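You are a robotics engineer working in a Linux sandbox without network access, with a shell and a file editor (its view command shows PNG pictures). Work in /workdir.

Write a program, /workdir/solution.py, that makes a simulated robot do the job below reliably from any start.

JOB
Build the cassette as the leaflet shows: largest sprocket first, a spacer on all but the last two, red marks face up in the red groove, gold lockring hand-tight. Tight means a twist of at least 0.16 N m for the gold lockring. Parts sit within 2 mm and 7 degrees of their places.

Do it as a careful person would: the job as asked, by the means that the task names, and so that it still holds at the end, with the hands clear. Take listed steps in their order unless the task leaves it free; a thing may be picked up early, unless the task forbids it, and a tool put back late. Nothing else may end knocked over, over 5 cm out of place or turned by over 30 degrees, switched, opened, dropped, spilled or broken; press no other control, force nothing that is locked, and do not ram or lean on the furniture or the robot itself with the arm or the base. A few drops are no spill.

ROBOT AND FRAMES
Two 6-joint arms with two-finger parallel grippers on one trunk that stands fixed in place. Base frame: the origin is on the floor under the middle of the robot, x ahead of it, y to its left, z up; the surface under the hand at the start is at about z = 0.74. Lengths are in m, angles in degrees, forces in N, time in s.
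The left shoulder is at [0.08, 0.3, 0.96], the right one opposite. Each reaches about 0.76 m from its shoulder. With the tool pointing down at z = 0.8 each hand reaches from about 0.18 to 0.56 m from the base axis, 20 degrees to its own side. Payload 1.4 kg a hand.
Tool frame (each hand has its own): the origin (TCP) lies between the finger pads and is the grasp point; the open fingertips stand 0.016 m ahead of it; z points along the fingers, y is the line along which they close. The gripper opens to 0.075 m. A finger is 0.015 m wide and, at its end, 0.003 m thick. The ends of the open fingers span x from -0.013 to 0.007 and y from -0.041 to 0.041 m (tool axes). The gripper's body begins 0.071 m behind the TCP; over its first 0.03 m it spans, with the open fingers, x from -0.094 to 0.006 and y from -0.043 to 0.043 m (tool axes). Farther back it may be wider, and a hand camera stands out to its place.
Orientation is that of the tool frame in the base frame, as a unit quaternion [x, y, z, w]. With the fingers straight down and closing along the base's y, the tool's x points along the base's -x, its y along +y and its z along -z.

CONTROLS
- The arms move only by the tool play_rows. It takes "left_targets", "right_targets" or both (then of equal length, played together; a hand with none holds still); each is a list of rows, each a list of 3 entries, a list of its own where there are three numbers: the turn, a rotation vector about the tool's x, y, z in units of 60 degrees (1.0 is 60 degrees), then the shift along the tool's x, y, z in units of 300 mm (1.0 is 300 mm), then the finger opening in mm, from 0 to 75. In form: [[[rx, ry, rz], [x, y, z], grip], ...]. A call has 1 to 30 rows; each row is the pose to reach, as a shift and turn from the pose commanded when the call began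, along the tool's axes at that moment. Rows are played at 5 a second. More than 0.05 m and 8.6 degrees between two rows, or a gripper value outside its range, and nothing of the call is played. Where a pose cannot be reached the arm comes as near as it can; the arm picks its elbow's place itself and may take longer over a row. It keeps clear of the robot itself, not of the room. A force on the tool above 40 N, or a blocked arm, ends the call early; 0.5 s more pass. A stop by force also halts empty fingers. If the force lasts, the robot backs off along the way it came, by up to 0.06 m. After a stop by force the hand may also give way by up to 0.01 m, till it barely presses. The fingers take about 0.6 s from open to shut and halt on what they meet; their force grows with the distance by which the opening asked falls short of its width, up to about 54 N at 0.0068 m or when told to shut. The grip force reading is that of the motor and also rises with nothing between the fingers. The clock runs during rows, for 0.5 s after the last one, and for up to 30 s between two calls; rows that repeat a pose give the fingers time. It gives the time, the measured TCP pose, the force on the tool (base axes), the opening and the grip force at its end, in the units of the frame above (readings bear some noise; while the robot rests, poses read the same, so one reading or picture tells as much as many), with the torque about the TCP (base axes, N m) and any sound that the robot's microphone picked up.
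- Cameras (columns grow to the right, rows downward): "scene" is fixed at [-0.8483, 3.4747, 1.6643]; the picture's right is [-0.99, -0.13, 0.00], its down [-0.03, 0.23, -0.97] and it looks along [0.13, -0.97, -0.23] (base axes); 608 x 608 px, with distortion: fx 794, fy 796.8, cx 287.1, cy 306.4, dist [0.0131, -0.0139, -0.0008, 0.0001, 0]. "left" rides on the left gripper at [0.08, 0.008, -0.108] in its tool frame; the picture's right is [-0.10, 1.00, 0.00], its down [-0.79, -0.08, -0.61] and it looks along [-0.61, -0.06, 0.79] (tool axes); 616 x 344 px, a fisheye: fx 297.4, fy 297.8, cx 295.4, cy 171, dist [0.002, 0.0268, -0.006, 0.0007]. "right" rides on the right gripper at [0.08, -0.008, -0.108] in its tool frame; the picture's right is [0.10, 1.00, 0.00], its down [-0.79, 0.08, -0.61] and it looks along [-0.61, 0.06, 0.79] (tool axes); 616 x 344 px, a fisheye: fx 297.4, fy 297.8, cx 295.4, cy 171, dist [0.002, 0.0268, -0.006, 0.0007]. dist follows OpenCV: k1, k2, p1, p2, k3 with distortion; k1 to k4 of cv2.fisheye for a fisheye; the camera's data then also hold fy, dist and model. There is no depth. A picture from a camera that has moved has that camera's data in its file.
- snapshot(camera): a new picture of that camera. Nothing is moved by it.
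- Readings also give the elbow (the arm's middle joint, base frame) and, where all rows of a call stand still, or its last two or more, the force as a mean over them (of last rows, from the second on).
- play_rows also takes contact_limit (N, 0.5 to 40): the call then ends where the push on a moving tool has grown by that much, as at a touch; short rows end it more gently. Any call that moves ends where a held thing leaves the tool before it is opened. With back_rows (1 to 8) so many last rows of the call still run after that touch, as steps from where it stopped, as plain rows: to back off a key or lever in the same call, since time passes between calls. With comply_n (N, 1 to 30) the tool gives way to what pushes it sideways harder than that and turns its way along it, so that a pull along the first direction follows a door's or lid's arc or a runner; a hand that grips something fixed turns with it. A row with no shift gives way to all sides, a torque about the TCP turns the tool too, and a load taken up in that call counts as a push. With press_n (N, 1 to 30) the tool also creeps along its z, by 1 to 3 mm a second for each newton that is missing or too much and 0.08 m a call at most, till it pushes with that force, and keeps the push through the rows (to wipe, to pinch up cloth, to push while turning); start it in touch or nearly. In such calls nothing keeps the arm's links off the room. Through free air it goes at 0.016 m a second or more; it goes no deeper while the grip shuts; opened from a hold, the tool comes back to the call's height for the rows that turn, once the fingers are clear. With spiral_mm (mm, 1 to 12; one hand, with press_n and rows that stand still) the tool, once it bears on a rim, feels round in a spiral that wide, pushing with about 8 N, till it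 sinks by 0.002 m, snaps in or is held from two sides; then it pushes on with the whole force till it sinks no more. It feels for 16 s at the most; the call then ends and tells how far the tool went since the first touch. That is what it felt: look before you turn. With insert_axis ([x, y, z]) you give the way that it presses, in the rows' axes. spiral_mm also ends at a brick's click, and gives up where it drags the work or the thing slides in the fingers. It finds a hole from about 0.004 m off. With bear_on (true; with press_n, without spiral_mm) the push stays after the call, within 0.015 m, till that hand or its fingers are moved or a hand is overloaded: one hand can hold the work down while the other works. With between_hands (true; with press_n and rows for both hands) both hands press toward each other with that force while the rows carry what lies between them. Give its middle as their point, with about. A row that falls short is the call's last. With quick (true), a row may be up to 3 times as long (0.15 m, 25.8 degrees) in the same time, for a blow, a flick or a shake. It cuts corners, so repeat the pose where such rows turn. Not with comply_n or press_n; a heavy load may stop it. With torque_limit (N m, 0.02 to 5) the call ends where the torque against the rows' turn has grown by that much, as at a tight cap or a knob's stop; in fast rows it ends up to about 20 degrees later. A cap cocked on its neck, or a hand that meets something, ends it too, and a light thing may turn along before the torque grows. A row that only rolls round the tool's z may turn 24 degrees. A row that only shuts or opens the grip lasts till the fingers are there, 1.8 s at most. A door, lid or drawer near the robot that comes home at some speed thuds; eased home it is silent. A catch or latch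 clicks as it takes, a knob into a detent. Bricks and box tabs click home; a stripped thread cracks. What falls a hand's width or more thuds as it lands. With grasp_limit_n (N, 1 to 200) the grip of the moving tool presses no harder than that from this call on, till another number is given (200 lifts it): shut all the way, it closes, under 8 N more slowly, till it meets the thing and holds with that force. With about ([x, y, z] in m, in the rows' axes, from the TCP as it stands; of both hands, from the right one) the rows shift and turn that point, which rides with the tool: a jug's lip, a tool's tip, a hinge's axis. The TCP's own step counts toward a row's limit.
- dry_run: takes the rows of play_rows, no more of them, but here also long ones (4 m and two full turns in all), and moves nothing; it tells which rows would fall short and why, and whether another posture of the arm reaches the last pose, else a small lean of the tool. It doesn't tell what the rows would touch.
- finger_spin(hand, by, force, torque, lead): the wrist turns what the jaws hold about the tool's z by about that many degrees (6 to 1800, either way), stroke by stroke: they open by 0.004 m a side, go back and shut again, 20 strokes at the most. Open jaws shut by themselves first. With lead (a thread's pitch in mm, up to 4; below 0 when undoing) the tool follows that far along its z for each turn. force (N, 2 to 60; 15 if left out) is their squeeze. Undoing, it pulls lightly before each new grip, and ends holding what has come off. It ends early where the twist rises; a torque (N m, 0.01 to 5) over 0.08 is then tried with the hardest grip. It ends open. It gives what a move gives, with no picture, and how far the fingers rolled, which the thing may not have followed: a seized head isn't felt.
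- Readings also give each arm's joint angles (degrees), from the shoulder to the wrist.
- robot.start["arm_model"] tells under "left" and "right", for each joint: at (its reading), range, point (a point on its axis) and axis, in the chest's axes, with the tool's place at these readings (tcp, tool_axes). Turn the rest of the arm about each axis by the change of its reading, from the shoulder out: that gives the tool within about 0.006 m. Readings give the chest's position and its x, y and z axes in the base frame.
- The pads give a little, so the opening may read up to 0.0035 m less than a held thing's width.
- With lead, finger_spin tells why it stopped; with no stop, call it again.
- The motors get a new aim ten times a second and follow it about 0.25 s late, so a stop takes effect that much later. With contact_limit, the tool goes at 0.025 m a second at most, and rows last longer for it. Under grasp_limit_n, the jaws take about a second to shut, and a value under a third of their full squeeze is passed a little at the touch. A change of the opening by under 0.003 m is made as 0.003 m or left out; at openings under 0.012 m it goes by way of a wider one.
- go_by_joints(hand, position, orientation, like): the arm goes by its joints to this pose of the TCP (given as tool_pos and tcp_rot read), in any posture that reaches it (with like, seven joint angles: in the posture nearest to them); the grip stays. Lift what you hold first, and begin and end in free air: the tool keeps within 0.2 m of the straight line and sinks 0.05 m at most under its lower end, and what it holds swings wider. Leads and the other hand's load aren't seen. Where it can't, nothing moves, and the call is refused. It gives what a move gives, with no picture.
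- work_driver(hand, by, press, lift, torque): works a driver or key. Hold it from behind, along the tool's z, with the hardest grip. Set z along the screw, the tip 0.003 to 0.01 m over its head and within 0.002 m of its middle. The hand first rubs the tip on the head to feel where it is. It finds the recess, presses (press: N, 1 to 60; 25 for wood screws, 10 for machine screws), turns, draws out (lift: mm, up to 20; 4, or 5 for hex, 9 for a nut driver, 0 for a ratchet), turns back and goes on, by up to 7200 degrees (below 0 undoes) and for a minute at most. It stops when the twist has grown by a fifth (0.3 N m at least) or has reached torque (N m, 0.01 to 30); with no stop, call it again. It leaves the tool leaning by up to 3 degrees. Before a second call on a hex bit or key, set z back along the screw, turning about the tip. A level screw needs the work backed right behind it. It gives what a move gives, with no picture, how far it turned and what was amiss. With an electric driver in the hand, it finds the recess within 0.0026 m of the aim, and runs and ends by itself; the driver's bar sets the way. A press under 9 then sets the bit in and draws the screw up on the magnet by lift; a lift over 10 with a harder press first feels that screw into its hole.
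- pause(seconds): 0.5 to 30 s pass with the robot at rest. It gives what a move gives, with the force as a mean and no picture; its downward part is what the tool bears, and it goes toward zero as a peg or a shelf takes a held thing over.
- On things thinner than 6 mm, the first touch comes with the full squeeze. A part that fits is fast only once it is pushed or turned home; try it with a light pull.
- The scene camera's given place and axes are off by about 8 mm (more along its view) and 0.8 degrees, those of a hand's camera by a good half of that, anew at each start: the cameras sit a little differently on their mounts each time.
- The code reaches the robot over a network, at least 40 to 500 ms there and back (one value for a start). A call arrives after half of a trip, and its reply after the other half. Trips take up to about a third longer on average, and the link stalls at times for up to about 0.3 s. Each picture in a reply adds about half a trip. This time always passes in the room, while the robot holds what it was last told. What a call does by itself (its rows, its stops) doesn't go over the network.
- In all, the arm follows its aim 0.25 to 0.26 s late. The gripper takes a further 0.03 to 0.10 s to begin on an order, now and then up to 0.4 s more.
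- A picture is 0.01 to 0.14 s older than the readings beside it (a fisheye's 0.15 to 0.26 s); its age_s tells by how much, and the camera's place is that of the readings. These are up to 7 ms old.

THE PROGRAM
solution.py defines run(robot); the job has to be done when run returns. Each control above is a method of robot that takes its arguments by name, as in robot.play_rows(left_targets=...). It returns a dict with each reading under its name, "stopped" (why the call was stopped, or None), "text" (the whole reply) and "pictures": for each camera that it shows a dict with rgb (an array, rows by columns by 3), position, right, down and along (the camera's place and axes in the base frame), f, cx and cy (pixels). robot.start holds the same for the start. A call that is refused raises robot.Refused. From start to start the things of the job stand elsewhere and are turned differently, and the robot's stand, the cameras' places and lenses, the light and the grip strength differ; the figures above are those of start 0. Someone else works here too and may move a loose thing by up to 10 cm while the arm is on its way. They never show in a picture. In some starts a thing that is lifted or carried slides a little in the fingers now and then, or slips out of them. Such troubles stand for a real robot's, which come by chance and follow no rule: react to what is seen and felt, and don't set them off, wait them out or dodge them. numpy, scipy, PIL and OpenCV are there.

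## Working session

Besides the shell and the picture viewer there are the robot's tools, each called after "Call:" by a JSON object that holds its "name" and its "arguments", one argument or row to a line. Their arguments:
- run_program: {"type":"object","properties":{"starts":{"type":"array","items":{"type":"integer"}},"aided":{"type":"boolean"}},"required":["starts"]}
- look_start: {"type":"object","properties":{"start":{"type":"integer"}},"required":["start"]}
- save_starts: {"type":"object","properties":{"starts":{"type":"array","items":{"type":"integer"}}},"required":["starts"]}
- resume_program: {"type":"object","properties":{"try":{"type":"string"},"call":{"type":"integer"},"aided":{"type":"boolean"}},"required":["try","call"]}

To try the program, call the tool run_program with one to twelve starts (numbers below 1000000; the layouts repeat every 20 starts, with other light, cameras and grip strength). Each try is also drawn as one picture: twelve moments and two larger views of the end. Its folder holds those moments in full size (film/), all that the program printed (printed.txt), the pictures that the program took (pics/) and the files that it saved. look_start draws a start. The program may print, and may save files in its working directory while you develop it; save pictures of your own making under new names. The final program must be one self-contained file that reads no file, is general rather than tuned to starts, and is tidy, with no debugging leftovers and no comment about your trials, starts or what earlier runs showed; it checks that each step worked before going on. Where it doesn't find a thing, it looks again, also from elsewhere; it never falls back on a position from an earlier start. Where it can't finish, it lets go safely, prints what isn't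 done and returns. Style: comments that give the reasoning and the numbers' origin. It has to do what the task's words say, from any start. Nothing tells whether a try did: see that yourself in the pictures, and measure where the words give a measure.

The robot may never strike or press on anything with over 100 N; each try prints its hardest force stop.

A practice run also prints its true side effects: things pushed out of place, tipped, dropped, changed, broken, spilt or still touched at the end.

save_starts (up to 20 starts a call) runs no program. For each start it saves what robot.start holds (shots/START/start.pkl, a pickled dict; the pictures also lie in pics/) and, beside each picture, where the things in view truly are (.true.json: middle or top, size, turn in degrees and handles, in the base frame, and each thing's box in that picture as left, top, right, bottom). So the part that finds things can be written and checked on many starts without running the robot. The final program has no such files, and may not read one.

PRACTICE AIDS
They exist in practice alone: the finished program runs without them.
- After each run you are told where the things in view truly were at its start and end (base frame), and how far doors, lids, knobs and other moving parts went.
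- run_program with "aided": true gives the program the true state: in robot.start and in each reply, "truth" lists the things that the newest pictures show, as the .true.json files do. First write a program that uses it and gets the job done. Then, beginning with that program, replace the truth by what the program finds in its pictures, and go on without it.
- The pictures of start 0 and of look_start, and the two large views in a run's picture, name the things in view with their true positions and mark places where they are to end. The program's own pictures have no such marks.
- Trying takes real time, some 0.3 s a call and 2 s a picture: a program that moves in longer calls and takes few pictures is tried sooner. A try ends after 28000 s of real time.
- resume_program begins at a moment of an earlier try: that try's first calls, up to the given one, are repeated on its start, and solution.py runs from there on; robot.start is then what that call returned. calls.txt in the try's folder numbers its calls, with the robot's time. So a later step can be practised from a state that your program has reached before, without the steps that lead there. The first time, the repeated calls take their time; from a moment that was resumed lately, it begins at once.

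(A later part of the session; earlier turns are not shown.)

```bash
cd /workdir; cat src/f_room.py src/g_survey.py
```

```text
# ---------------------------------------------------------------------------
# Keeping clear
# ---------------------------------------------------------------------------

# Spheres (x, y, z, radius) that cover the hand and one finger, in tool axes; from
# the given sizes and from pictures that one hand took of the other.
HAND = np.array([[-20, 20, -75, 28], [-20, -20, -75, 28], [-70, 20, -78, 30], [-70, -20, -78, 30],
                 [-44, 0, -115, 36], [-44, 0, -160, 38], [15, 0, -118, 13], [50, 0, -118, 12], [88, 0, -118, 21]], float)
FINGER = np.array([[3, 2, 11, 5], [-3, 3, -2, 10], [-10, 5, -20, 17], [-20, 8, -44, 25], [-58, 6, -54, 20]], float)
# Spheres on the arm: the two joints between which each lies, how far along, radius.
LIMBS = [(1, 2, 0.5, 45), (1, 2, 1.0, 60), (2, 3, 0.25, 60), (2, 3, 0.5, 52), (2, 3, 0.75, 45), (2, 3, 1.0, 48), (3, 4, 0.6, 38)]
BULKY = len(HAND) + len(LIMBS) + 1      # an arm's spheres end with these; before them come the fingers and the load
# A box between two corners in its own frame, widened on all four sides by a radius: so a drum is a box too.
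Box = namedtuple("Box", "where low high radius", defaults=(0,))
TRUNK = Box(pose(), (-200, -210, 0), (130, 210, 1100))
# The robot halts its arms when their bulky parts are within about 25 mm of each other by these spheres.
BERTH = 28


def hand_spheres(opening):
    fingers = [sphere * (1, side, 1, 1) + (0, side * opening / 2, 0, 0) for sphere in FINGER for side in (1, -1)]
    return np.vstack([fingers, HAND])


def spheres(arm, joints, load=None, opening=None):
    """Middles and radii of the spheres that cover an arm and its load, for a stack of postures."""
    points, axes, tool = arm.hinges(joints + arm.offset)
    hand = hand_spheres(max(arm.grip, arm.opening) if opening is None else opening)
    hand = hand if load is None else np.vstack([load, hand])
    middles = [hand[:, :3] @ np.swapaxes(tool[..., :3, :3], -1, -2) + tool[..., None, :3, 3]]
    middles += [points[..., [a], :] * (1 - share) + points[..., [b], :] * share for a, b, share, _ in LIMBS]
    middles.append(points[..., [4], :] + 22 * axes[..., [4], :])          # the wrist's outer motor
    return np.concatenate(middles, -2), np.r_[hand[:, 3], [limb[3] for limb in LIMBS], 50]


def apart(own, others, berth=0, bulky=BULKY):
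    """For each posture in `own`, its least distance from the other spheres; between bulky ones, less the berth."""
    gaps = norm(own[0][..., None, :] - others[0], axis=-1) - own[1][:, None] - others[1]
    gaps[..., -bulky:, -bulky:] -= berth
    return gaps.min((-1, -2))


class Room:
    """The boxes that the hands stay out of."""

    def __init__(self, arms):
        self.arms = arms
        self.boxes = dict(trunk=TRUNK)
        self.load = {side: None for side in arms}
        self.fence = None               # a box inside which carried parts stay, so that they can't fall far
        self.random = np.random.default_rng(0)

    def from_boxes(self, own, lands=False):
        """For each posture in `own`, its least distance from the boxes. Fingertips that are to land may
        touch the board and brush other things, and they stop 5 mm short of their aim."""
        middles, radii = own
        least = np.inf
        for name, box in self.boxes.items():
            local = placed(inverse(box.where), middles + 5 * lands * UP)
            x, y, z = np.moveaxis(np.maximum(0, np.maximum(np.subtract(box.low, local), local - box.high)), -1, 0)
            gaps = np.hypot(np.maximum(0, np.hypot(x, y) - box.radius), z) - radii
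            if lands:
                gaps[..., :-BULKY - 6] += 99 if name == "board" else 3
            if name == "trunk":                   # the arm's root stands on it
                gaps = gaps[..., :-len(LIMBS) - 1]
            least = np.minimum(least, gaps.min(-1))
        return least

    def gaps(self, arm, joints, others=None):
        """Least distances of the arm from the boxes and from the other arm (or the spheres `others`),
        and that of its load from the fence, for each posture."""
        load = self.load[arm.side]
        own = spheres(arm, joints, load)
        if others is None:
            other = next(other for other in self.arms.values() if other is not arm)
            others = spheres(other, other.joints, self.load[other.side])
        least = self.from_boxes(own)
        inside = np.full_like(least, 999)
        if load is not None:
            where, low, high, _ = self.fence
            middle = placed(inverse(where), arm.true(joints)[..., :3, :] @ np.r_[load[:, :3].mean(0), 1])
            inside = np.minimum(middle - low, high - middle).min(-1)
        return np.stack([least, apart(own, others), inside], -1)

    def route(self, arm, goal, margins):
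        """Postures that lead to the goal through free air; None if none are found."""
        start = arm.joints
        at_start, at_goal = self.gaps(arm, np.array([start, goal]))

        def free(a, b):
            way = np.linspace(a, b, int(abs(b - a).max() / 2.5) + 3)
            # Near its ends the way may be as tight as the ends themselves are.
            need = np.minimum(at_start - 2 + 0.7 * abs(way - start).max(1, keepdims=True),
                              at_goal - 2 + 0.7 * abs(way - goal).max(1, keepdims=True))
            return (self.gaps(arm, way) >= np.minimum(need, margins)).all()

        if free(start, goal):
            return [goal]
        # Ways grow from both ends by random waypoints, which stray farther as the search goes on.
        trees = [[start]], [[goal]]
        for attempt in range(500):
            tree = trees[attempt % 2]
            near = tree[self.random.integers(len(tree))][-1]
            near = near + self.random.uniform(0, 1) ** 2 * ((goal, start)[attempt % 2] - near)
            via = np.clip(near + self.random.normal(size=6) * min(4 + attempt / 10, 25), arm.low + 4, arm.high - 4)
            if (self.gaps(arm, via) < margins).any():
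                continue
            nearest = [sorted(tree, key=lambda way: norm(way[-1] - via) + 20 * len(way))[:3] for tree in trees]
            ways = [next((way + [via] for way in options if free(way[-1], via)), None) for options in nearest]
            if all(ways):
                path, rest = [start], ways[0][1:] + ways[1][-2::-1]
                while rest:
                    skipped = next((k for k in range(len(rest) - 1, 0, -1) if free(path[-1], rest[k])), 0)
                    path, rest = path + [rest[skipped]], rest[skipped + 1:]
                return path[1:]
            for tree, way in zip(trees, ways):
                tree += [way] if way else []
        return None

    def travel(self, arm, goal, margin=20, speed=ROW_MM):
        for _ in range(3):
            # Wide margins are tried first: from the boxes, from the other arm, inside the fence.
            routes = (self.route(arm, goal, margins) for margins in ((margin, 35, 0), (margin, 18, 0), (margin, 18, -40), (10, 10, -300)))
            path = next(filter(None, routes), None)
            if path is None:
                raise Trouble(f"the {arm.side} arm finds no free way")
            if len(path) > 1: say("route", len(path), round(sum(map(norm, np.diff([arm.joints] + path, axis=0)))), round(norm(goal - arm.joints)), np.min([self.gaps(arm, np.linspace(a, b, 30)).min(0) for a, b in zip([arm.joints] + path, path)], 0))  #D
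            if arm.follow(path, speed, rest=3):
                return
            if arm.stopped:
                break
        raise Trouble(f"the {arm.side} hand was stopped on its way: {arm.stopped or 'the other arm is too near'}")


def hand_pose(place, heading, dip, roll):
    """Tool pointing along a heading and dipping below the level. At roll 0 the
    camera hangs below it; at roll 90 the camera is on its left."""
    ahead = level(heading) * np.cos(np.radians(dip)) - UP * np.sin(np.radians(dip))
    left = level(heading + 90)
    return frame(place, ahead, np.cross(left, ahead) * np.cos(np.radians(roll)) + left * np.sin(np.radians(roll)))


def reach(arm, goal, margin=4):
    """The posture, elbow up, that puts the tool at the goal; None if there is none."""
    bearing = azimuth(goal[:3, 3] - 150 * goal[:3, 2] - arm.points[0])
    ahead, left = level(bearing), level(bearing + 90)
    dip = np.degrees(np.arctan2(-goal[2, 2], goal[:3, 2] @ ahead))
    swing = np.degrees(np.arcsin(np.clip(goal[:3, 2] @ left, -1, 1)))
    # The right arm's joints read as the mirror image of the left arm's.
    seed = np.clip([-bearing * arm.outward, 40, 90, dip - 40, 90 + swing * arm.outward, 0], arm.low + 5, arm.high - 5)
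    now = arm.tool(seed)
    seed[5] = -arm.outward * np.degrees(np.arctan2(goal[:3, 0] @ now[:3, 1], goal[:3, 0] @ now[:3, 0]))
    return arm.solve(goal, np.clip(seed, arm.low + 5, arm.high - 5), margin)


def leaned(arm, tool, turn, most=30):
    """The pose turned about the fingertips, `turn` at a time, till the arm reaches it."""
    for count in range(most):
        result = moved(tool, turn=count * turn, about=placed(tool, (0, 0, TIP_Z)))
        if reach(arm, result, 2.5) is not None:
            return result
    raise Trouble(f"the {arm.side} hand can't reach {tool[:3, 3].round()}")


def watching_posture(room, arm, target, holding, busy, far=150, berth=BERTH, side=UP):
    """A posture from which the arm's camera looks steeply down on the target, past the spheres
    `holding` of the other arm and clear of all those, `busy`, that it will pass through.
    Found by sampling round the best so far."""
    middles, radii = holding
    # The search begins with the camera on top of the hand, looking down.
    mean, spread = np.array([15, 52, 48, 40, 65, 108.0]), np.full(6, 15.0)
    for _ in range(14):
        joints = np.clip(mean + spread * room.random.normal(size=(250, 6)), arm.low + 3, arm.high - 3)
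        cameras = arm.true(joints) @ arm.mount
        sight = target - cameras[:, :3, 3]
        distance, ray = norm(sight, axis=1), unit(sight)
        right, down, along = np.einsum("ni,nij->jn", ray, cameras[:, :3, :3])
        sideways, downward = np.degrees(np.arctan2(right, along)), np.degrees(np.arcsin(down))
        # The line of sight ends short of the fingers that hold the part.
        line = target - ray[:, None] * np.array([45, 70, 95, 120, 150])[:, None]
        free = (norm(line[:, :, None] - middles, axis=3) - radii).min((1, 2))
        cost = (np.degrees(np.arccos(-ray @ side)) + abs(distance - far) / 6
                # The picture spans 55 degrees to a side and 32 up; the hand's own fingers fill its lower middle.
                + 3 * np.clip(abs(sideways) - 40, 0, None) + 3 * np.clip(-downward - 17, 0, None)
                + 3 * np.clip(downward + 19 - 0.9 * abs(sideways), 0, None)
                + 2 * np.clip(10 - free, 0, None) + 2 * np.clip((22, berth, 0) - room.gaps(arm, joints, busy), 0, None).sum(1))
        best = joints[np.argsort(cost)[:20]]
        mean, spread = best.mean(0), 1.25 * best.std(0) + 0.3
    return best[0]


# ---------------------------------------------------------------------------
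# The survey: where things are, and how the arms' readings err
# ---------------------------------------------------------------------------

# Degrees by which each joint may lie anywhere in its slack, from picture to picture.
SLACK = np.array([0.15, 0.08, 0.08, 0.15, 0.15, 0.2])


def clusters(sightings, radius, least):
    """Groups of sightings (picture, pixel, place) that agree on a place, largest first."""
    groups, left = [], list(sightings)
    while left:
        places = np.array([place for _, _, place in left])
        near = norm(places[:, None] - places, axis=2) < radius
        middle = np.median(places[near[near.sum(1).argmax()]], axis=0)
        gaps = norm(places - middle, axis=1)
        # One sighting to a picture: the nearest.
        group = {left[i][0]: left[i][1] for i in np.argsort(-gaps) if gaps[i] < radius}
        if len(group) < least:
            break
        groups.append(Landmark(middle, group))
        left = [entry for entry, gap in zip(left, gaps) if gap >= radius]
    return groups


class Landmark:
    def __init__(self, place, pixels, blur=0.5):
        self.place, self.pixels, self.blur = np.array(place, float), pixels, blur


def on_plane(pictures, find, height):
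    return [(picture, pixel, picture.on_level(pixel, height)) for picture in pictures for pixel in find(picture)]


def adjust(arms, pictures, landmarks, rises=()):
    """Bundle adjustment of the arms' errors and the landmarks' places.

    `rises` lists (landmark, landmark, height of the second above the first)."""
    # For each arm: the joints' offsets (the tool is given as off by 2 to 6 degrees),
    # their slack, the camera's tilt on its mount, and its focal length. For each
    # picture: what friction leaves of the slack, joint by joint.
    arm_spread = np.r_[2, [5] * 3, 3, 3, [0.02] * 3, [0.3] * 3, [0.5] * 3, 0.004]
    spread = np.r_[arm_spread, arm_spread, np.tile(SLACK, len(pictures)), [40] * 3 * len(landmarks)]
    values = np.zeros(len(spread))
    first_landmark = 32 + 6 * len(pictures)
    starts = np.array([landmark.place for landmark in landmarks])
    for tolerance in (40, 20, 10, 5, 3, 2, 2, 2):
        system, slope = np.diag(spread ** -2.0), values / spread ** 2
        places = starts + values[first_landmark:].reshape(-1, 3)
        for number, arm in enumerate(arms.values()):
            own = values[16 * number:16 * number + 16]
            arm.offset, arm.play, arm.focal = own[:6].copy(), own[6:12].copy(), 1 + own[15]
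            arm.mount = pose((0, 0, TIP_Z), own[12:15]) @ pose((0, 0, -TIP_Z)) @ arm.finger_mount
        for number, picture in enumerate(pictures):
            arm, slack = picture.arm, 32 + 6 * number + np.arange(6)
            picture.correct(values[slack])
            seen = [k for k, landmark in enumerate(landmarks) if picture in landmark.pixels]
            pivots, axes, tool = arm.hinges(picture.joints + arm.errors(picture.joints))
            pivots, axes = np.vstack([pivots, [placed(tool, (0, 0, TIP_Z))] * 3]), np.vstack([axes, tool[:3, :3].T])
            sides = arm.weight_side(picture.joints)
            for k in seen:
                pixel = picture.project(places[k])
                by_place = (picture.project(places[k] + 0.1 * np.eye(3)) - pixel).T / 0.1
                by_turn = -by_place @ np.radians(np.cross(axes, places[k] - pivots)).T
                rows = np.c_[by_turn[:, :6], by_turn[:, :6] * sides, by_turn[:, 6:], pixel - picture.centre,
                             by_turn[:, :6], by_place] / landmarks[k].blur
                miss = (pixel - landmarks[k].pixels[picture]) / landmarks[k].blur
                weight = 1 / (1 + (norm(miss) / tolerance) ** 2)
                used = np.r_[16 * list(arms).index(arm.side) + np.arange(16), slack, first_landmark + 3 * k + np.arange(3)]
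                system[np.ix_(used, used)] += weight * rows.T @ rows
                slope[used] += weight * rows.T @ miss
        for lower, upper, rise in rises:
            pair = np.array([landmarks.index(lower), landmarks.index(upper)])
            used, row = first_landmark + 3 * pair + 2, np.array([-1, 1]) / 0.3
            system[np.ix_(used, used)] += np.outer(row, row)
            slope[used] += row * (row @ places[pair, 2] - rise / 0.3)
        values -= np.linalg.solve(system, slope)
    for landmark, place in zip(landmarks, places):
        landmark.place = place


def crossing_rays(pictures, spots, allowed):
    """Places at which the rays to the spots of at least three pictures meet."""
    owners = [picture for picture in pictures for _ in spots[picture]]
    pixels = [pixel for picture in pictures for pixel in spots[picture]]
    if len(pixels) < 3:
        return []
    eyes = np.array([picture.camera[:3, 3] for picture in owners])
    rays = np.array([picture.rays(pixel) for picture, pixel in zip(owners, pixels)])
    a, b = np.triu_indices(len(rays), 1)
    across = np.cross(rays[a], rays[b])
    size = np.maximum((across ** 2).sum(1), 1e-9)
    depth = (np.cross(eyes[b] - eyes[a], rays[b]) * across).sum(1) / size
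    places = eyes[a] + depth[:, None] * rays[a]
    good = (size > 0.01) & (depth > 50) & (abs(((eyes[b] - eyes[a]) * across).sum(1)) < 2 * np.sqrt(size))
    places = places[good & allowed(places)]
    gaps = norm(np.cross(places[:, None] - eyes, rays), axis=2)
    found = []
    while len(places):
        best = np.clip(1 - (gaps / 2.0) ** 2, 0, 1).sum(1).argmax()
        agree = np.flatnonzero(gaps[best] < 2.0)
        if len({owners[i] for i in agree}) < 3:
            break
        flattening = np.eye(3) - rays[agree, :, None] * rays[agree, None, :]
        found.append(np.linalg.solve(flattening.sum(0), np.einsum("nij,nj->i", flattening, eyes[agree])))
        gaps[:, agree] = 99
        gaps[norm(places - places[best], axis=1) < 15] = 99
    return found


def triangles(picture):
    """Red spots on blue: the triangle on the hub's stand."""
    return [pixel for pixel, around in picture.red_spots() if around[2] > 1.3 * around[0] + 5]


def white_discs(pictures, height, radius, tolerance):
    return on_plane(pictures, lambda picture: picture.round_patches(
        picture.rgb.min(2), range(60, 230, 20), height, radius, tolerance), height)


def gold_rings(pictures, height, tolerance):
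    return on_plane(pictures, lambda picture: picture.round_patches(
        picture.goldness(), (0.4, 0.5, 0.6), height, LOCKRING_RADIUS + 0.5, tolerance, 0.08), height)


def largest(name, sightings, radius):
    groups = clusters(sightings, radius, 2)
    if not groups:
        raise Trouble(f"the {name} wasn't seen")
    return groups[0]


class Board:
    """The loose board that carries the hub, the pegs and the racks.

    `hub` has its origin on the axis at the top of the freehub body, z up, and x
    pointing away from the red groove. All other places are kept in that frame."""

    def __init__(self, arms, pictures):
        # The gold ring and the stand's red triangle are one of a kind, so they can be
        # told from picture to picture while the cameras are still centimetres off.
        guess = TABLE_Z + 28
        ring = largest("lockring", gold_rings(pictures, guess, 0.35), 70)
        triangle = largest("hub stand", on_plane(pictures, triangles, guess), 70)
        ring.blur = 1.5                           # its outline takes in its side
        adjust(arms, pictures, [ring, triangle], [(triangle, ring, 0)])
        for _ in range(2):
            pegs = clusters(white_discs(pictures, triangle.place[2] - TRIANGLE_ABOVE_PEGS, PEG_RADIUS, 0.17), 18, 3)
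            for peg in pegs:
                peg.blur = 0.3
            rises = [(peg, triangle, TRIANGLE_ABOVE_PEGS) for peg in pegs]
            adjust(arms, pictures, [ring, triangle] + pegs, rises)
            rise = HUB_ABOVE_PEGS - TRIANGLE_ABOVE_PEGS
            cap = largest("hub", [entry for entry in white_discs(pictures, triangle.place[2] + rise, CAP_RADIUS, 0.25)
                                  if 25 < norm((entry[2] - triangle.place)[:2]) < 55], 10)
            adjust(arms, pictures, [ring, triangle, cap] + pegs, rises + [(triangle, cap, rise)])
        misses = [norm(picture.project(peg.place) - pixel) for peg in pegs for picture, pixel in peg.pixels.items()]
        say("pegs", len(pegs), len(misses), np.percentile(misses, [50, 90, 100]))  #D
        if len(pegs) != SPACERS + 1 or np.percentile(misses, 90) > 2:
            raise Trouble("the pictures don't agree on the pegs")
        self.hub = frame(cap.place, UP, cap.place - triangle.place)
        local = inverse(self.hub)
        self.triangle, self.lockring = placed(local, triangle.place), placed(local, ring.place)
        # The spacers are black; the peg with the lightest ring round it holds the smallest sprocket.
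        pegs.sort(key=lambda peg: np.median([
            np.median(picture.sample(picture.project(peg.place + 20 * level(np.arange(0, 360, 15)))[None]))
            for picture in peg.pixels]))
        self.pegs = [placed(local, peg.place) for peg in pegs]
        self.marks = self.racked_marks(pictures)
        self.groove_seen = False

    def racked_marks(self, pictures):
        """The red mark of each racked sprocket. They stand on one floor, so a mark's height tells the size."""
        def over_board(places):
            local = placed(inverse(self.hub), places)
            return ((local[:, 2] > -HUB_ABOVE_PEGS + 20) & (local[:, 2] < -50) & (local[:, 0] < 100)
                    & (abs(local[:, 1]) > 150) & (norm(local[:, :2], axis=1) < 400))

        spots = {picture: [pixel for pixel, _ in picture.red_spots()] for picture in pictures}
        marks = sorted((placed(inverse(self.hub), mark) for mark in crossing_rays(pictures, spots, over_board)),
                       key=lambda place: -place[2])
        floors = [mark[2] - MARK_RADIUS - pitch_radius(teeth) for teeth, mark in zip(RACKED, marks)]
        say("floors", len(marks), np.array(floors))  #D
        if len(marks) != len(RACKED) or np.ptp(floors) > 9:
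            raise Trouble("not all sprockets were seen in their racks")
        return dict(zip(RACKED, marks))

    def rack_pose(self, mark):
        """A racked sprocket stands with its mark on top and its marked face toward the robot."""
        return frame(mark - MARK_RADIUS * UP, -self.hub[:3, 0], -UP)

    def refind(self, pictures):
        """Find the moved board by the pattern of its pegs and its triangle; tells whether it was found."""
        height, pattern = self.hub[2, 3] - HUB_ABOVE_PEGS, np.array(self.pegs + [self.triangle])
        sightings = white_discs(pictures, height, PEG_RADIUS, 0.17) + on_plane(pictures, triangles, height + TRIANGLE_ABOVE_PEGS)
        seen = np.array([place[:2] for _, _, place in sightings]).reshape(-1, 2)
        if len(seen) < 12:
            return False
        options = []
        for turn in range(-45, 46):
            origins = seen[:, None] - placed(pose(turn=turn * UP), pattern)[:, :2]
            gaps = norm(origins.reshape(-1, 1, 1, 2) - origins, axis=3)
            best = np.clip(1 - (gaps.min(2) / 9) ** 2, 0, 1).sum(1)
            options.append((best.max(), turn, origins[gaps[best.argmax()] < 9], (gaps[best.argmax()] < 9).any(0).sum()))
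        score, turn, origins, matched = max(options, key=lambda option: option[0])
        hub = pose(np.r_[origins.mean(0), self.hub[2, 3]], turn * UP)
        say("refind", len(seen), round(score, 1), matched, difference(hub, self.hub))  #D
        # The pegs stand in rows of three, so four of them also fit with the board one peg off.
        if matched < 6:
            return False
        self.hub = hub
        return True

    def see_hub(self, picture):
        """The hub's pose as a picture from above shows it, from its cap and the white pegs; None if it isn't there."""
        discs = np.vstack([circle(PEG_RADIUS, 0, 24, 1, middle=peg) for peg in self.pegs])
        hub, support = find(picture, discs, self.hub, (4, 4, 1.5, 0.7, 0.7, 1.5), 12, (5, 3, 2, 1.5))
        cap, cap_support = find(picture, circle(CAP_RADIUS, 0, 32, 1), hub, (3, 3, 4, 0.01, 0.01, 0.01), 10)
        hub = onto_pixel(picture, hub, (0, 0, 0), picture.project(cap[:3, 3]))
        say("see_hub", difference(hub, self.hub), round(support, 2), round(cap_support, 2), difference(cap, hub)[2].round(1))  #D
        # The stack and the hands hide many of the pegs.
        if support < 0.25 or cap_support < 0.7:
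            return None
        if not self.groove_seen:
            # One of the flange's 16 light spoke holes is in line with the groove; they
            # give its direction far better than the triangle does.
            angles = np.arange(0, 360, 1.5)
            shades = picture.sample(picture.project(placed(hub, 25.67 * level(angles) - 40.6 * UP))[None])[0].sum(1)
            turn = pose(turn=np.degrees(np.angle(shades @ np.exp(16j * np.radians(angles)))) / 16 * UP)
            say("yaw", azimuth(turn[:3, 0]))  #D
            hub, self.hub, self.groove_seen = hub @ turn, self.hub @ turn, True
            for place in [*self.pegs, *self.marks.values(), self.lockring, self.triangle]:
                place[:] = placed(inverse(turn), place)
        return hub


def find_mount(arm, opened, shut):
    """Where the camera truly sits on the hand, from the dark fingers against a light background.

    The shut fingers give the direction to their tips, the open ones the distance."""
    views = [(opened, finger_outline(OPEN)), (shut, finger_outline(0))]
    opened.camera = shut.camera = arm.given_mount
    tips = pose((0, 0, TIP_Z))
    aligned, _ = slid(*views[1], np.eye(4), 35)
    sight = unit(placed(aligned, RIDGE[0]) - arm.given_mount[:3, 3])
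    starts = [moved(aligned, sight * depth) for depth in np.arange(-30, 31.0)]
    start = max(starts, key=lambda where: Edges(*views[0], where, 2.5).trust.sum())
    views = [(picture, outline - np.r_[tips[:3, 3], np.zeros(7)]) for picture, outline in views]
    where, support = fit(views, tips, (6, 4, 6, 0.4, 0.4, 0.4), start @ tips, (8, 6, 4, 3, 2, 1.5))
    if support > 0.7:
        arm.finger_mount = tips @ inverse(where) @ arm.given_mount
    say("mount", support)  #D
    return support > 0.7
```

```bash
cd /workdir; cat src/h_parts.py src/i_bench.py
```

```text
# ---------------------------------------------------------------------------
# The parts, and the ways to hold them
# ---------------------------------------------------------------------------

# A hand can't reach the top of the hub pointing straight down, and with less
# dip than this its camera would touch the board at the pegs.
DIP = 45


class Part:
    """A part's frame has its origin in the middle of its top face, z up, and x away from its red mark."""

    def __init__(self, name, radius, thickness, outline, teeth=0, rim_hold=None):
        self.name, self.radius, self.thickness, self.outline, self.teeth = name, radius, thickness, outline, teeth
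        self.plain = teeth_outline(teeth) if teeth else outline      # what shows alike on both faces, at any turn
        self.under = self.plain                                      # the outline of its underside
        self.flip = pose((0, 0, -min(thickness, FLANGE)), (180, 0, 0))
        self.rim_hold = rim_hold    # depth and height for `rim_grip`; None for parts that are held by their faces
        self.firm = 0               # the opening asked for a firm grip
        self.peg = None             # where it is kept, in the hub's frame, if not in a rack
        self.marked = True          # whether the mark's place in this frame has been seen
        self.arm = None             # the arm that holds it
        self.grip = None            # the tool's pose in the part's frame
        self.ready = False          # whether that grip serves at the hub
        self.lost_at = None         # where it last was in a hand

    def spheres(self):
        middles = placed(inverse(self.grip), 0.7 * self.radius * level(np.arange(0, 360, 30)))
        return np.c_[middles, np.full(len(middles), 0.3 * self.radius + 1)]

    def in_hand(self):
        return self.arm.true() @ inverse(self.grip)


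def sprocket(teeth):
    name, radius = f"{teeth}-tooth sprocket", pitch_radius(teeth) + TOOTH_TIP
    outline = np.vstack([bore_outline(), teeth_outline(teeth)])
    if teeth == SMALLEST:
        return Part(name, radius, SMALLEST_THICKNESS, outline, teeth, (1, 5))
    return Part(name, radius, SPROCKET_THICKNESS, outline, teeth)


def spacer():
    outline = np.vstack([circle(SPACER_RADIUS, 0, 48, -1), circle(SPACER_BORE, 0, 48, -1, True)])
    part = Part("spacer", SPACER_RADIUS, SPACER_THICKNESS, outline, rim_hold=(1.5, 5))
    part.firm = 33                  # 5 mm short of its width between the pads: about 30 N
    return part


def lockring():
    outline = np.vstack([circle(LOCKRING_RADIUS, 0, 48), circle(LOCKRING_BORE, 0, 24, 1, True)])
    part, collar = Part("lockring", LOCKRING_RADIUS, LOCKRING_HEIGHT, outline, rim_hold=(2.5, 4.5)), LOCKRING_HEIGHT - FLANGE
    part.under = np.vstack([circle(LOCKRING_RADIUS, 0, 40), circle(LOCKRING_BORE, collar, 24, 1, True), circle(COLLAR_RADIUS, collar, 8)])
    return part


def rim_grip(heading, dip, depth, height=5):
    """The tool's pose in a part's frame for a grip across its rim, `depth` below its top face.

    The hand dips, so a corner of each pad is lowest; the rim is held `height` above it."""
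    tool = hand_pose((0, 0, 0), heading, dip, 0)
    slope = np.tan(np.radians(dip))
    ahead = np.clip((slope - 1 / slope) / 2, -1.5, 7 / height)
    contact = placed(tool, PAD_CORNER) + height * (UP + ahead * level(heading))
    return moved(tool, -contact - depth * UP)


def face_grip(part, roll):
    """The tool's pose for pinching a sprocket's faces on the side of its mark. The pads take
    its outer 18 mm, but stay outside the spacer on which it is to be laid."""
    tips = max(part.radius - 18, SPACER_RADIUS + 1)
    return frame((-tips - TIP_Z, 0, -part.thickness / 2), (1, 0, 0), np.array([0, roll, 0.0]))


# A way to take a part that lies free or is in the other hand.
#   steps, grip  tool poses in the part's frame: the first step is for a look, the last is the grip
#   face         the pose, in the part's frame, of the face that the look shows
#   width        what the fingers should meet; `opening` and `shut` are what they are told before and after
#   final        whether it leaves the bore and the underside free for the hub
#   lands        whether the fingertips come down on what the part lies on
Hold = namedtuple("Hold", "steps grip face opening width shut final lands")


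def holds(part, lying=False):
    """All holds of a part: by its faces, across its rim, or with one finger in its bore."""
    shapes = []                     # grip, shifts of the steps before it, and the last five fields
    if part.teeth:
        for roll in (1, -1):
            grip = face_grip(part, roll)
            tips = -placed(grip, (0, 0, TIP_Z))[0]
            out = tips - part.radius - 14
            # The camera is in the plane of the pads, so the hand has to stand beside the sprocket to see it.
            shifts = [(tips, 0, 100), (out, 0, 45), (out, 0, 0)]
            shapes.append((grip, shifts, 24, part.thickness, 0, not part.rim_hold, False))
    above, depth = [45 * UP, 20 * UP], min(part.thickness, FLANGE) / 2
    for dip in (25, 35, DIP, 55, 65, 78, 90):
        # Where the part lies on something, the pads can't reach below it.
        grip = rim_grip(0, dip, *(part.rim_hold if part.rim_hold and not lying else (depth, max(depth, 2))))
        if part.rim_hold:
            shapes.append((grip, above, 2 * part.radius + 14, 2 * part.radius, part.firm, dip == DIP, True))
        if part.name != "lockring":
            # The pad is flat and the bore is round, so the inner finger stays up to 2 mm short of its wall.
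            inner = TAB_RADIUS - 2 if part.teeth else SPACER_BORE - 1
            wall = part.radius - inner
            for side in (1, -1):
                shapes.append((moved(grip, (0, side * (inner + wall / 2), 0)), above, wall + (19 if part.teeth else 14), wall, 0, False, True))
    found = []
    for grip, shifts, *sizes, final, lands in shapes:
        for face in (np.eye(4), part.flip):
            # A pad that comes between two teeth of the smallest sprocket would slide into the gap.
            for heading in range(0, 360, 30 if part.teeth == SMALLEST else 15):
                steps = [face @ pose(turn=heading * UP) @ moved(grip, shift) for shift in shifts + [(0, 0, 0)]]
                upright = face is not part.flip or not lands or part.name == "spacer"
                found.append(Hold(steps, steps[-1], face, *sizes, final and upright, lands))
    return found


def with_mark(picture, part, face):
    """The pose of a sprocket's face, turned to suit its red mark; None if this face shows none."""
    eye = placed(inverse(face), picture.camera[:3, 3])
    for pixel, _ in picture.red_spots():
        ray = picture.rays(pixel) @ face[:3, :3]
        spot = eye - ray * eye[2] / ray[2]
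        if abs(norm(spot) - (SMALLEST_MARK_RADIUS if part.teeth == SMALLEST else MARK_RADIUS)) < 3.5:
            # The mark is in line with a tooth, and the teeth give the direction more exactly.
            turn = azimuth(spot) - wrapped(azimuth(spot) - 180, 360 / part.teeth)
            say("mark at", round(norm(spot), 1), round(azimuth(spot) - turn, 1))  #D
            return face @ pose(turn=(turn + 180) * UP)
    return None


def by_bore(picture, part, face):
    """The pose of a sprocket's face, turned by whole teeth till the tabs of its bore fit best."""
    turns = [face @ pose(turn=tooth * 360 / part.teeth * UP) for tooth in range(part.teeth)]
    return max(turns, key=lambda turned: matched(picture, bore_outline(), turned, 1)[0])


def along_ring(picture, where, radius, image=None):
    """The median of what the picture shows along a circle round a pose's z axis."""
    return np.median(picture.sample(picture.project(placed(where, radius * level(np.arange(0, 360, 10))))[None], image))


def golden(picture, where):
    return along_ring(picture, where, 15.5, picture.goldness()) > 0.3


# ---------------------------------------------------------------------------
# The bench: both arms, the board, and how far the work has come
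# ---------------------------------------------------------------------------

# Tool place, heading, dip and roll of the left hand's survey pictures (the right one's are
# mirrored). They cover the table in front of the robot and turn every joint widely.
VIEWS = [((300, 260, 910), 0, 72, 0), ((320, 170, 910), 20, 70, 0), ((330, 150, 900), 30, 70, 30),
         ((370, 160, 910), 20, 60, 30), ((380, 180, 940), 10, 40, 60), ((370, 120, 910), -30, 70, -30),
         ((320, 120, 930), -70, 50, -60), ((600, -30, 1010), -40, 50, -120), ((590, -40, 980), -30, 50, 90),
         ((430, 20, 970), 40, 30, -150)]


class Bench:
    def __init__(self, robot):
        self.arms = {side: Arm(robot, side) for side in ("left", "right")}
        self.room = Room(self.arms)
        self.board = self.leaflet = None
        self.racked = set(RACKED)       # the sprockets that still stand in their racks
        self.spacers = []               # the pegs that still have their spacers
        self.top = -BODY_LENGTH         # of the stack, from the top of the freehub body
        self.carried = None             # the part that is in a hand
        self.pulled = 0.0               # how far the board has been drawn toward the robot

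    def other(self, arm):
        return self.arms["right" if arm.side == "left" else "left"]

    def nearer(self, place):
        """The arm on whose side of the board a place (in the hub's frame) lies."""
        return self.arms["left" if place[1] > 0 else "right"]

    def floor(self):
        """The pose of the board's top, under the hub."""
        return self.board.hub @ pose((0, 0, -HUB_ABOVE_PEGS - PEG_HEIGHT))

    def go(self, arm, tool, margin=18, speed=ROW_MM):
        posture = reach(arm, tool, 2)
        if posture is None:
            raise Trouble(f"the {arm.side} hand can't reach {tool[:3, 3].round()}")
        other = self.other(arm)
        if self.room.load[other.side] is None and apart(spheres(arm, posture), spheres(other, other.joints), BERTH) < -8:
            self.park(other)            # it is idle, and in the way
        self.room.travel(arm, posture, margin, speed)

    def park(self, arm):
        tool = hand_pose((380, 380 * arm.outward, 1000), 0, 45, 0)
        if norm(difference(tool, arm.true())) > 30:
            self.go(arm, tool, 25)

    def carry(self, part, arm=None, grip=None, ready=False):
        """Note that the arm now holds the part; with no arm, that nothing does."""
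        if part.arm is not None:
            part.lost_at = part.in_hand()[:3, 3]
        part.arm, part.grip, part.ready = arm, grip, ready
        self.carried = None if arm is None else part
        self.room.load = {side: part.spheres() if holder is arm else None for side, holder in self.arms.items()}

    # --- finding the work

    def expect_anywhere(self):
        """While the board's place isn't known, the hands keep out of all the room that the work may take."""
        self.room.boxes = dict(trunk=TRUNK, racks=Box(pose(), (0, -900, 0), (1500, 900, 840)),
                               hub=Box(pose(), (430, -400, 0), (1500, 400, 920)),
                               leaflet=Box(pose((615, 0, 745), (0, LEAFLET_LEAN, 0)), (0, -230, -50), (300, 230, 310)))

    def views(self, arm, aside=0):
        side = arm.outward
        for place, heading, dip, roll in VIEWS:
            tool = hand_pose(np.add(place, (0, aside, 0)) * (1, side, 1), heading * side, dip, roll * side)
            if reach(arm, tool, 2) is not None:
                self.go(arm, tool, 30)
                yield arm.look()

    def survey(self):
        """Find the cameras on their mounts, then the board and the arms' errors."""
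        self.expect_anywhere()
        for arm in self.arms.values():
            arm.slide(moved(arm.true(), (-40, 0, 90)), speed=30)
            # The dark fingers are seen against the wall; another heading gives another piece of it.
            for heading in (0, 20, -20):
                arm.grip = OPEN
                self.go(arm, hand_pose((400, 380 * arm.outward, 1050), heading, 10, 0), 30)
                opened = arm.look()
                arm.set_grip(0)
                if find_mount(arm, opened, arm.look()):
                    break
        for aside in (0, 30, -25):
            pictures = []
            for arm in self.arms.values():
                arm.forget_errors()
                pictures += self.views(arm, aside)
                self.park(arm)
            try:
                self.board = Board(self.arms, pictures)
                break
            except Trouble as trouble:
                print(f"Looking again: {trouble}.")
        else:
            raise Trouble("the work wasn't found")
        self.spacers = self.board.pegs[:SPACERS]
        self.leaflet = self.board.hub @ pose(LEAFLET_FOOT, (0, LEAFLET_LEAN, 0))
        say("hub", self.board.hub[:3, 3], azimuth(self.board.hub[:3, 0]), self.board.pegs[-1], [arm.offset for arm in self.arms.values()])  #D
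        self.furnish()

    def refind_board(self, *arms):
        """The board is loose. Look for it anew with these arms' cameras, from one place after another."""
        self.expect_anywhere()
        try:
            pictures = []
            for arm in arms:
                for picture in self.views(arm):
                    pictures.append(picture)
                    if self.board.refind(pictures):
                        return
                self.park(arm)
            raise Trouble("the board wasn't found again")
        finally:
            self.furnish()

    def furnish(self):
        """Tell the room where the work stands."""
        board = self.board
        hub, peg_z = board.hub, -HUB_ABOVE_PEGS

        def drum(top, radius, bottom=-900):
            return Box(hub, (*top[:2], bottom), top, radius)

        boxes = dict(trunk=TRUNK, board=drum((0, 0, peg_z - PEG_HEIGHT), 900), leaflet=Box(self.leaflet, (0, -180, -50), (200, 180, 310)),
                     plate=Box(hub, (-55, -65, -900), (55, 65, peg_z + 3)), hub=drum((0, 0, -BODY_LENGTH), 30), body=drum((0, 0, 0), 18))
        for number, place in enumerate(board.pegs + [board.lockring]):
            boxes["peg", number] = drum(place + 2 * UP, 27 if number == SPACERS else 21)
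        if self.top > -BODY_LENGTH:
            boxes["stack"] = drum((0, 0, min(self.top, -25)), pitch_radius(RACKED[0]), -BODY_LENGTH)
        for teeth in self.racked:
            boxes[teeth] = Box(board.rack_pose(placed(hub, board.marks[teeth])), (0, 0, -5), (0, 0, 5), pitch_radius(teeth) + 5)
        for teeth, (x, y, _) in board.marks.items():
            boxes["rack", teeth] = Box(hub, (x - 7, y - 29, -900), (x + 7, y + 29, peg_z + 7))
        self.room.boxes, self.room.fence = boxes, Box(hub, (-160, -255, -900), (50, 255, 60))

    def scan(self, target, far, side=UP):
        """A picture of a place from about so far away, and from as near to that side as can be."""
        arm = self.nearer(placed(inverse(self.board.hub), target))
        other = self.other(arm)
        arm.grip = other.grip = 0
        self.park(other)
        others = spheres(other, other.joints)
        posture = watching_posture(self.room, arm, target, others, others, far, side=side)
        sight = (arm.true(posture) @ arm.mount)[:3, 3] - target  #D
        say("scan", target, round(np.degrees(np.arccos(unit(sight) @ side))), round(norm(sight)))  #D
        self.room.travel(arm, posture)
        return arm.look()

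    # --- moving the board

    def shift_board(self, distance):
        """Slide the board along x, each hand holding the nearest rack on its side from above."""
        board, starts, way = self.board, {}, np.array([np.sign(distance), 0, 0])
        for arm in self.arms.values():
            rack = min((mark for mark in board.marks.values() if self.nearer(mark) is arm), key=lambda mark: mark[0])
            tips = placed(self.floor(), (rack[0], rack[1], 7))
            tool = frame(tips + TIP_Z * UP, -UP, -arm.outward * board.hub[:3, 1])
            arm.grip = RACK_THICKNESS + 24
            self.go(arm, moved(tool, 95 * UP))
            arm.slide(arm.led(moved(tool, 20 * UP)), speed=12)
            arm.lower_to(tool, 2.5)
            arm.set_grip(0)
            say("holds", arm.opening, arm.squeeze, difference(arm.true(), tool))  #D
            if abs(arm.opening - RACK_THICKNESS) > 6:
                raise Trouble("the board's rack isn't in the fingers")
            starts[arm] = arm.true()

        def gone(arm):
            return difference(arm.true(), starts[arm])[:3] @ way

        # Each hand's force grows till its side of the board keeps up; together they need about 14 N.
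        forces, aim = {arm: 4.0 for arm in starts}, 0
        for _ in range(30):
            if min(map(gone, starts)) > abs(distance) - 4 or max(forces.values()) > 25:
                break
            for arm in starts:
                forces[arm] += np.clip((aim - gone(arm) - 2) / 4, -2, 2)
            aim = min(min(map(gone, starts)) + 16, abs(distance))
            for arm in starts:
                arm.follow([arm.pushing(moved(starts[arm], aim * way), forces[arm] * way)], speed=5)
            say("shift", round(aim), [(round(forces[arm], 1), difference(arm.true(), starts[arm]).round(1).tolist(), arm.force) for arm in starts])  #D
        before, board.hub = board.hub, moved(board.hub, np.mean([gone(arm) for arm in starts]) * way)
        self.furnish()
        try:
            # The arms relax before the fingers open, or they would spring against the racks.
            for arm in starts:
                arm.slide(moved(starts[arm], difference(arm.true(), starts[arm])[:3] * (1, 1, 0)), speed=8)
            for arm in starts:
                arm.set_grip(RACK_THICKNESS + 24)
                arm.slide(moved(arm.true(), 95 * UP), speed=12)
            for arm in starts:
                self.park(arm)
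            self.refind_board(*reversed(starts))
        finally:
            self.pulled += before[0, 3] - board.hub[0, 3]
```

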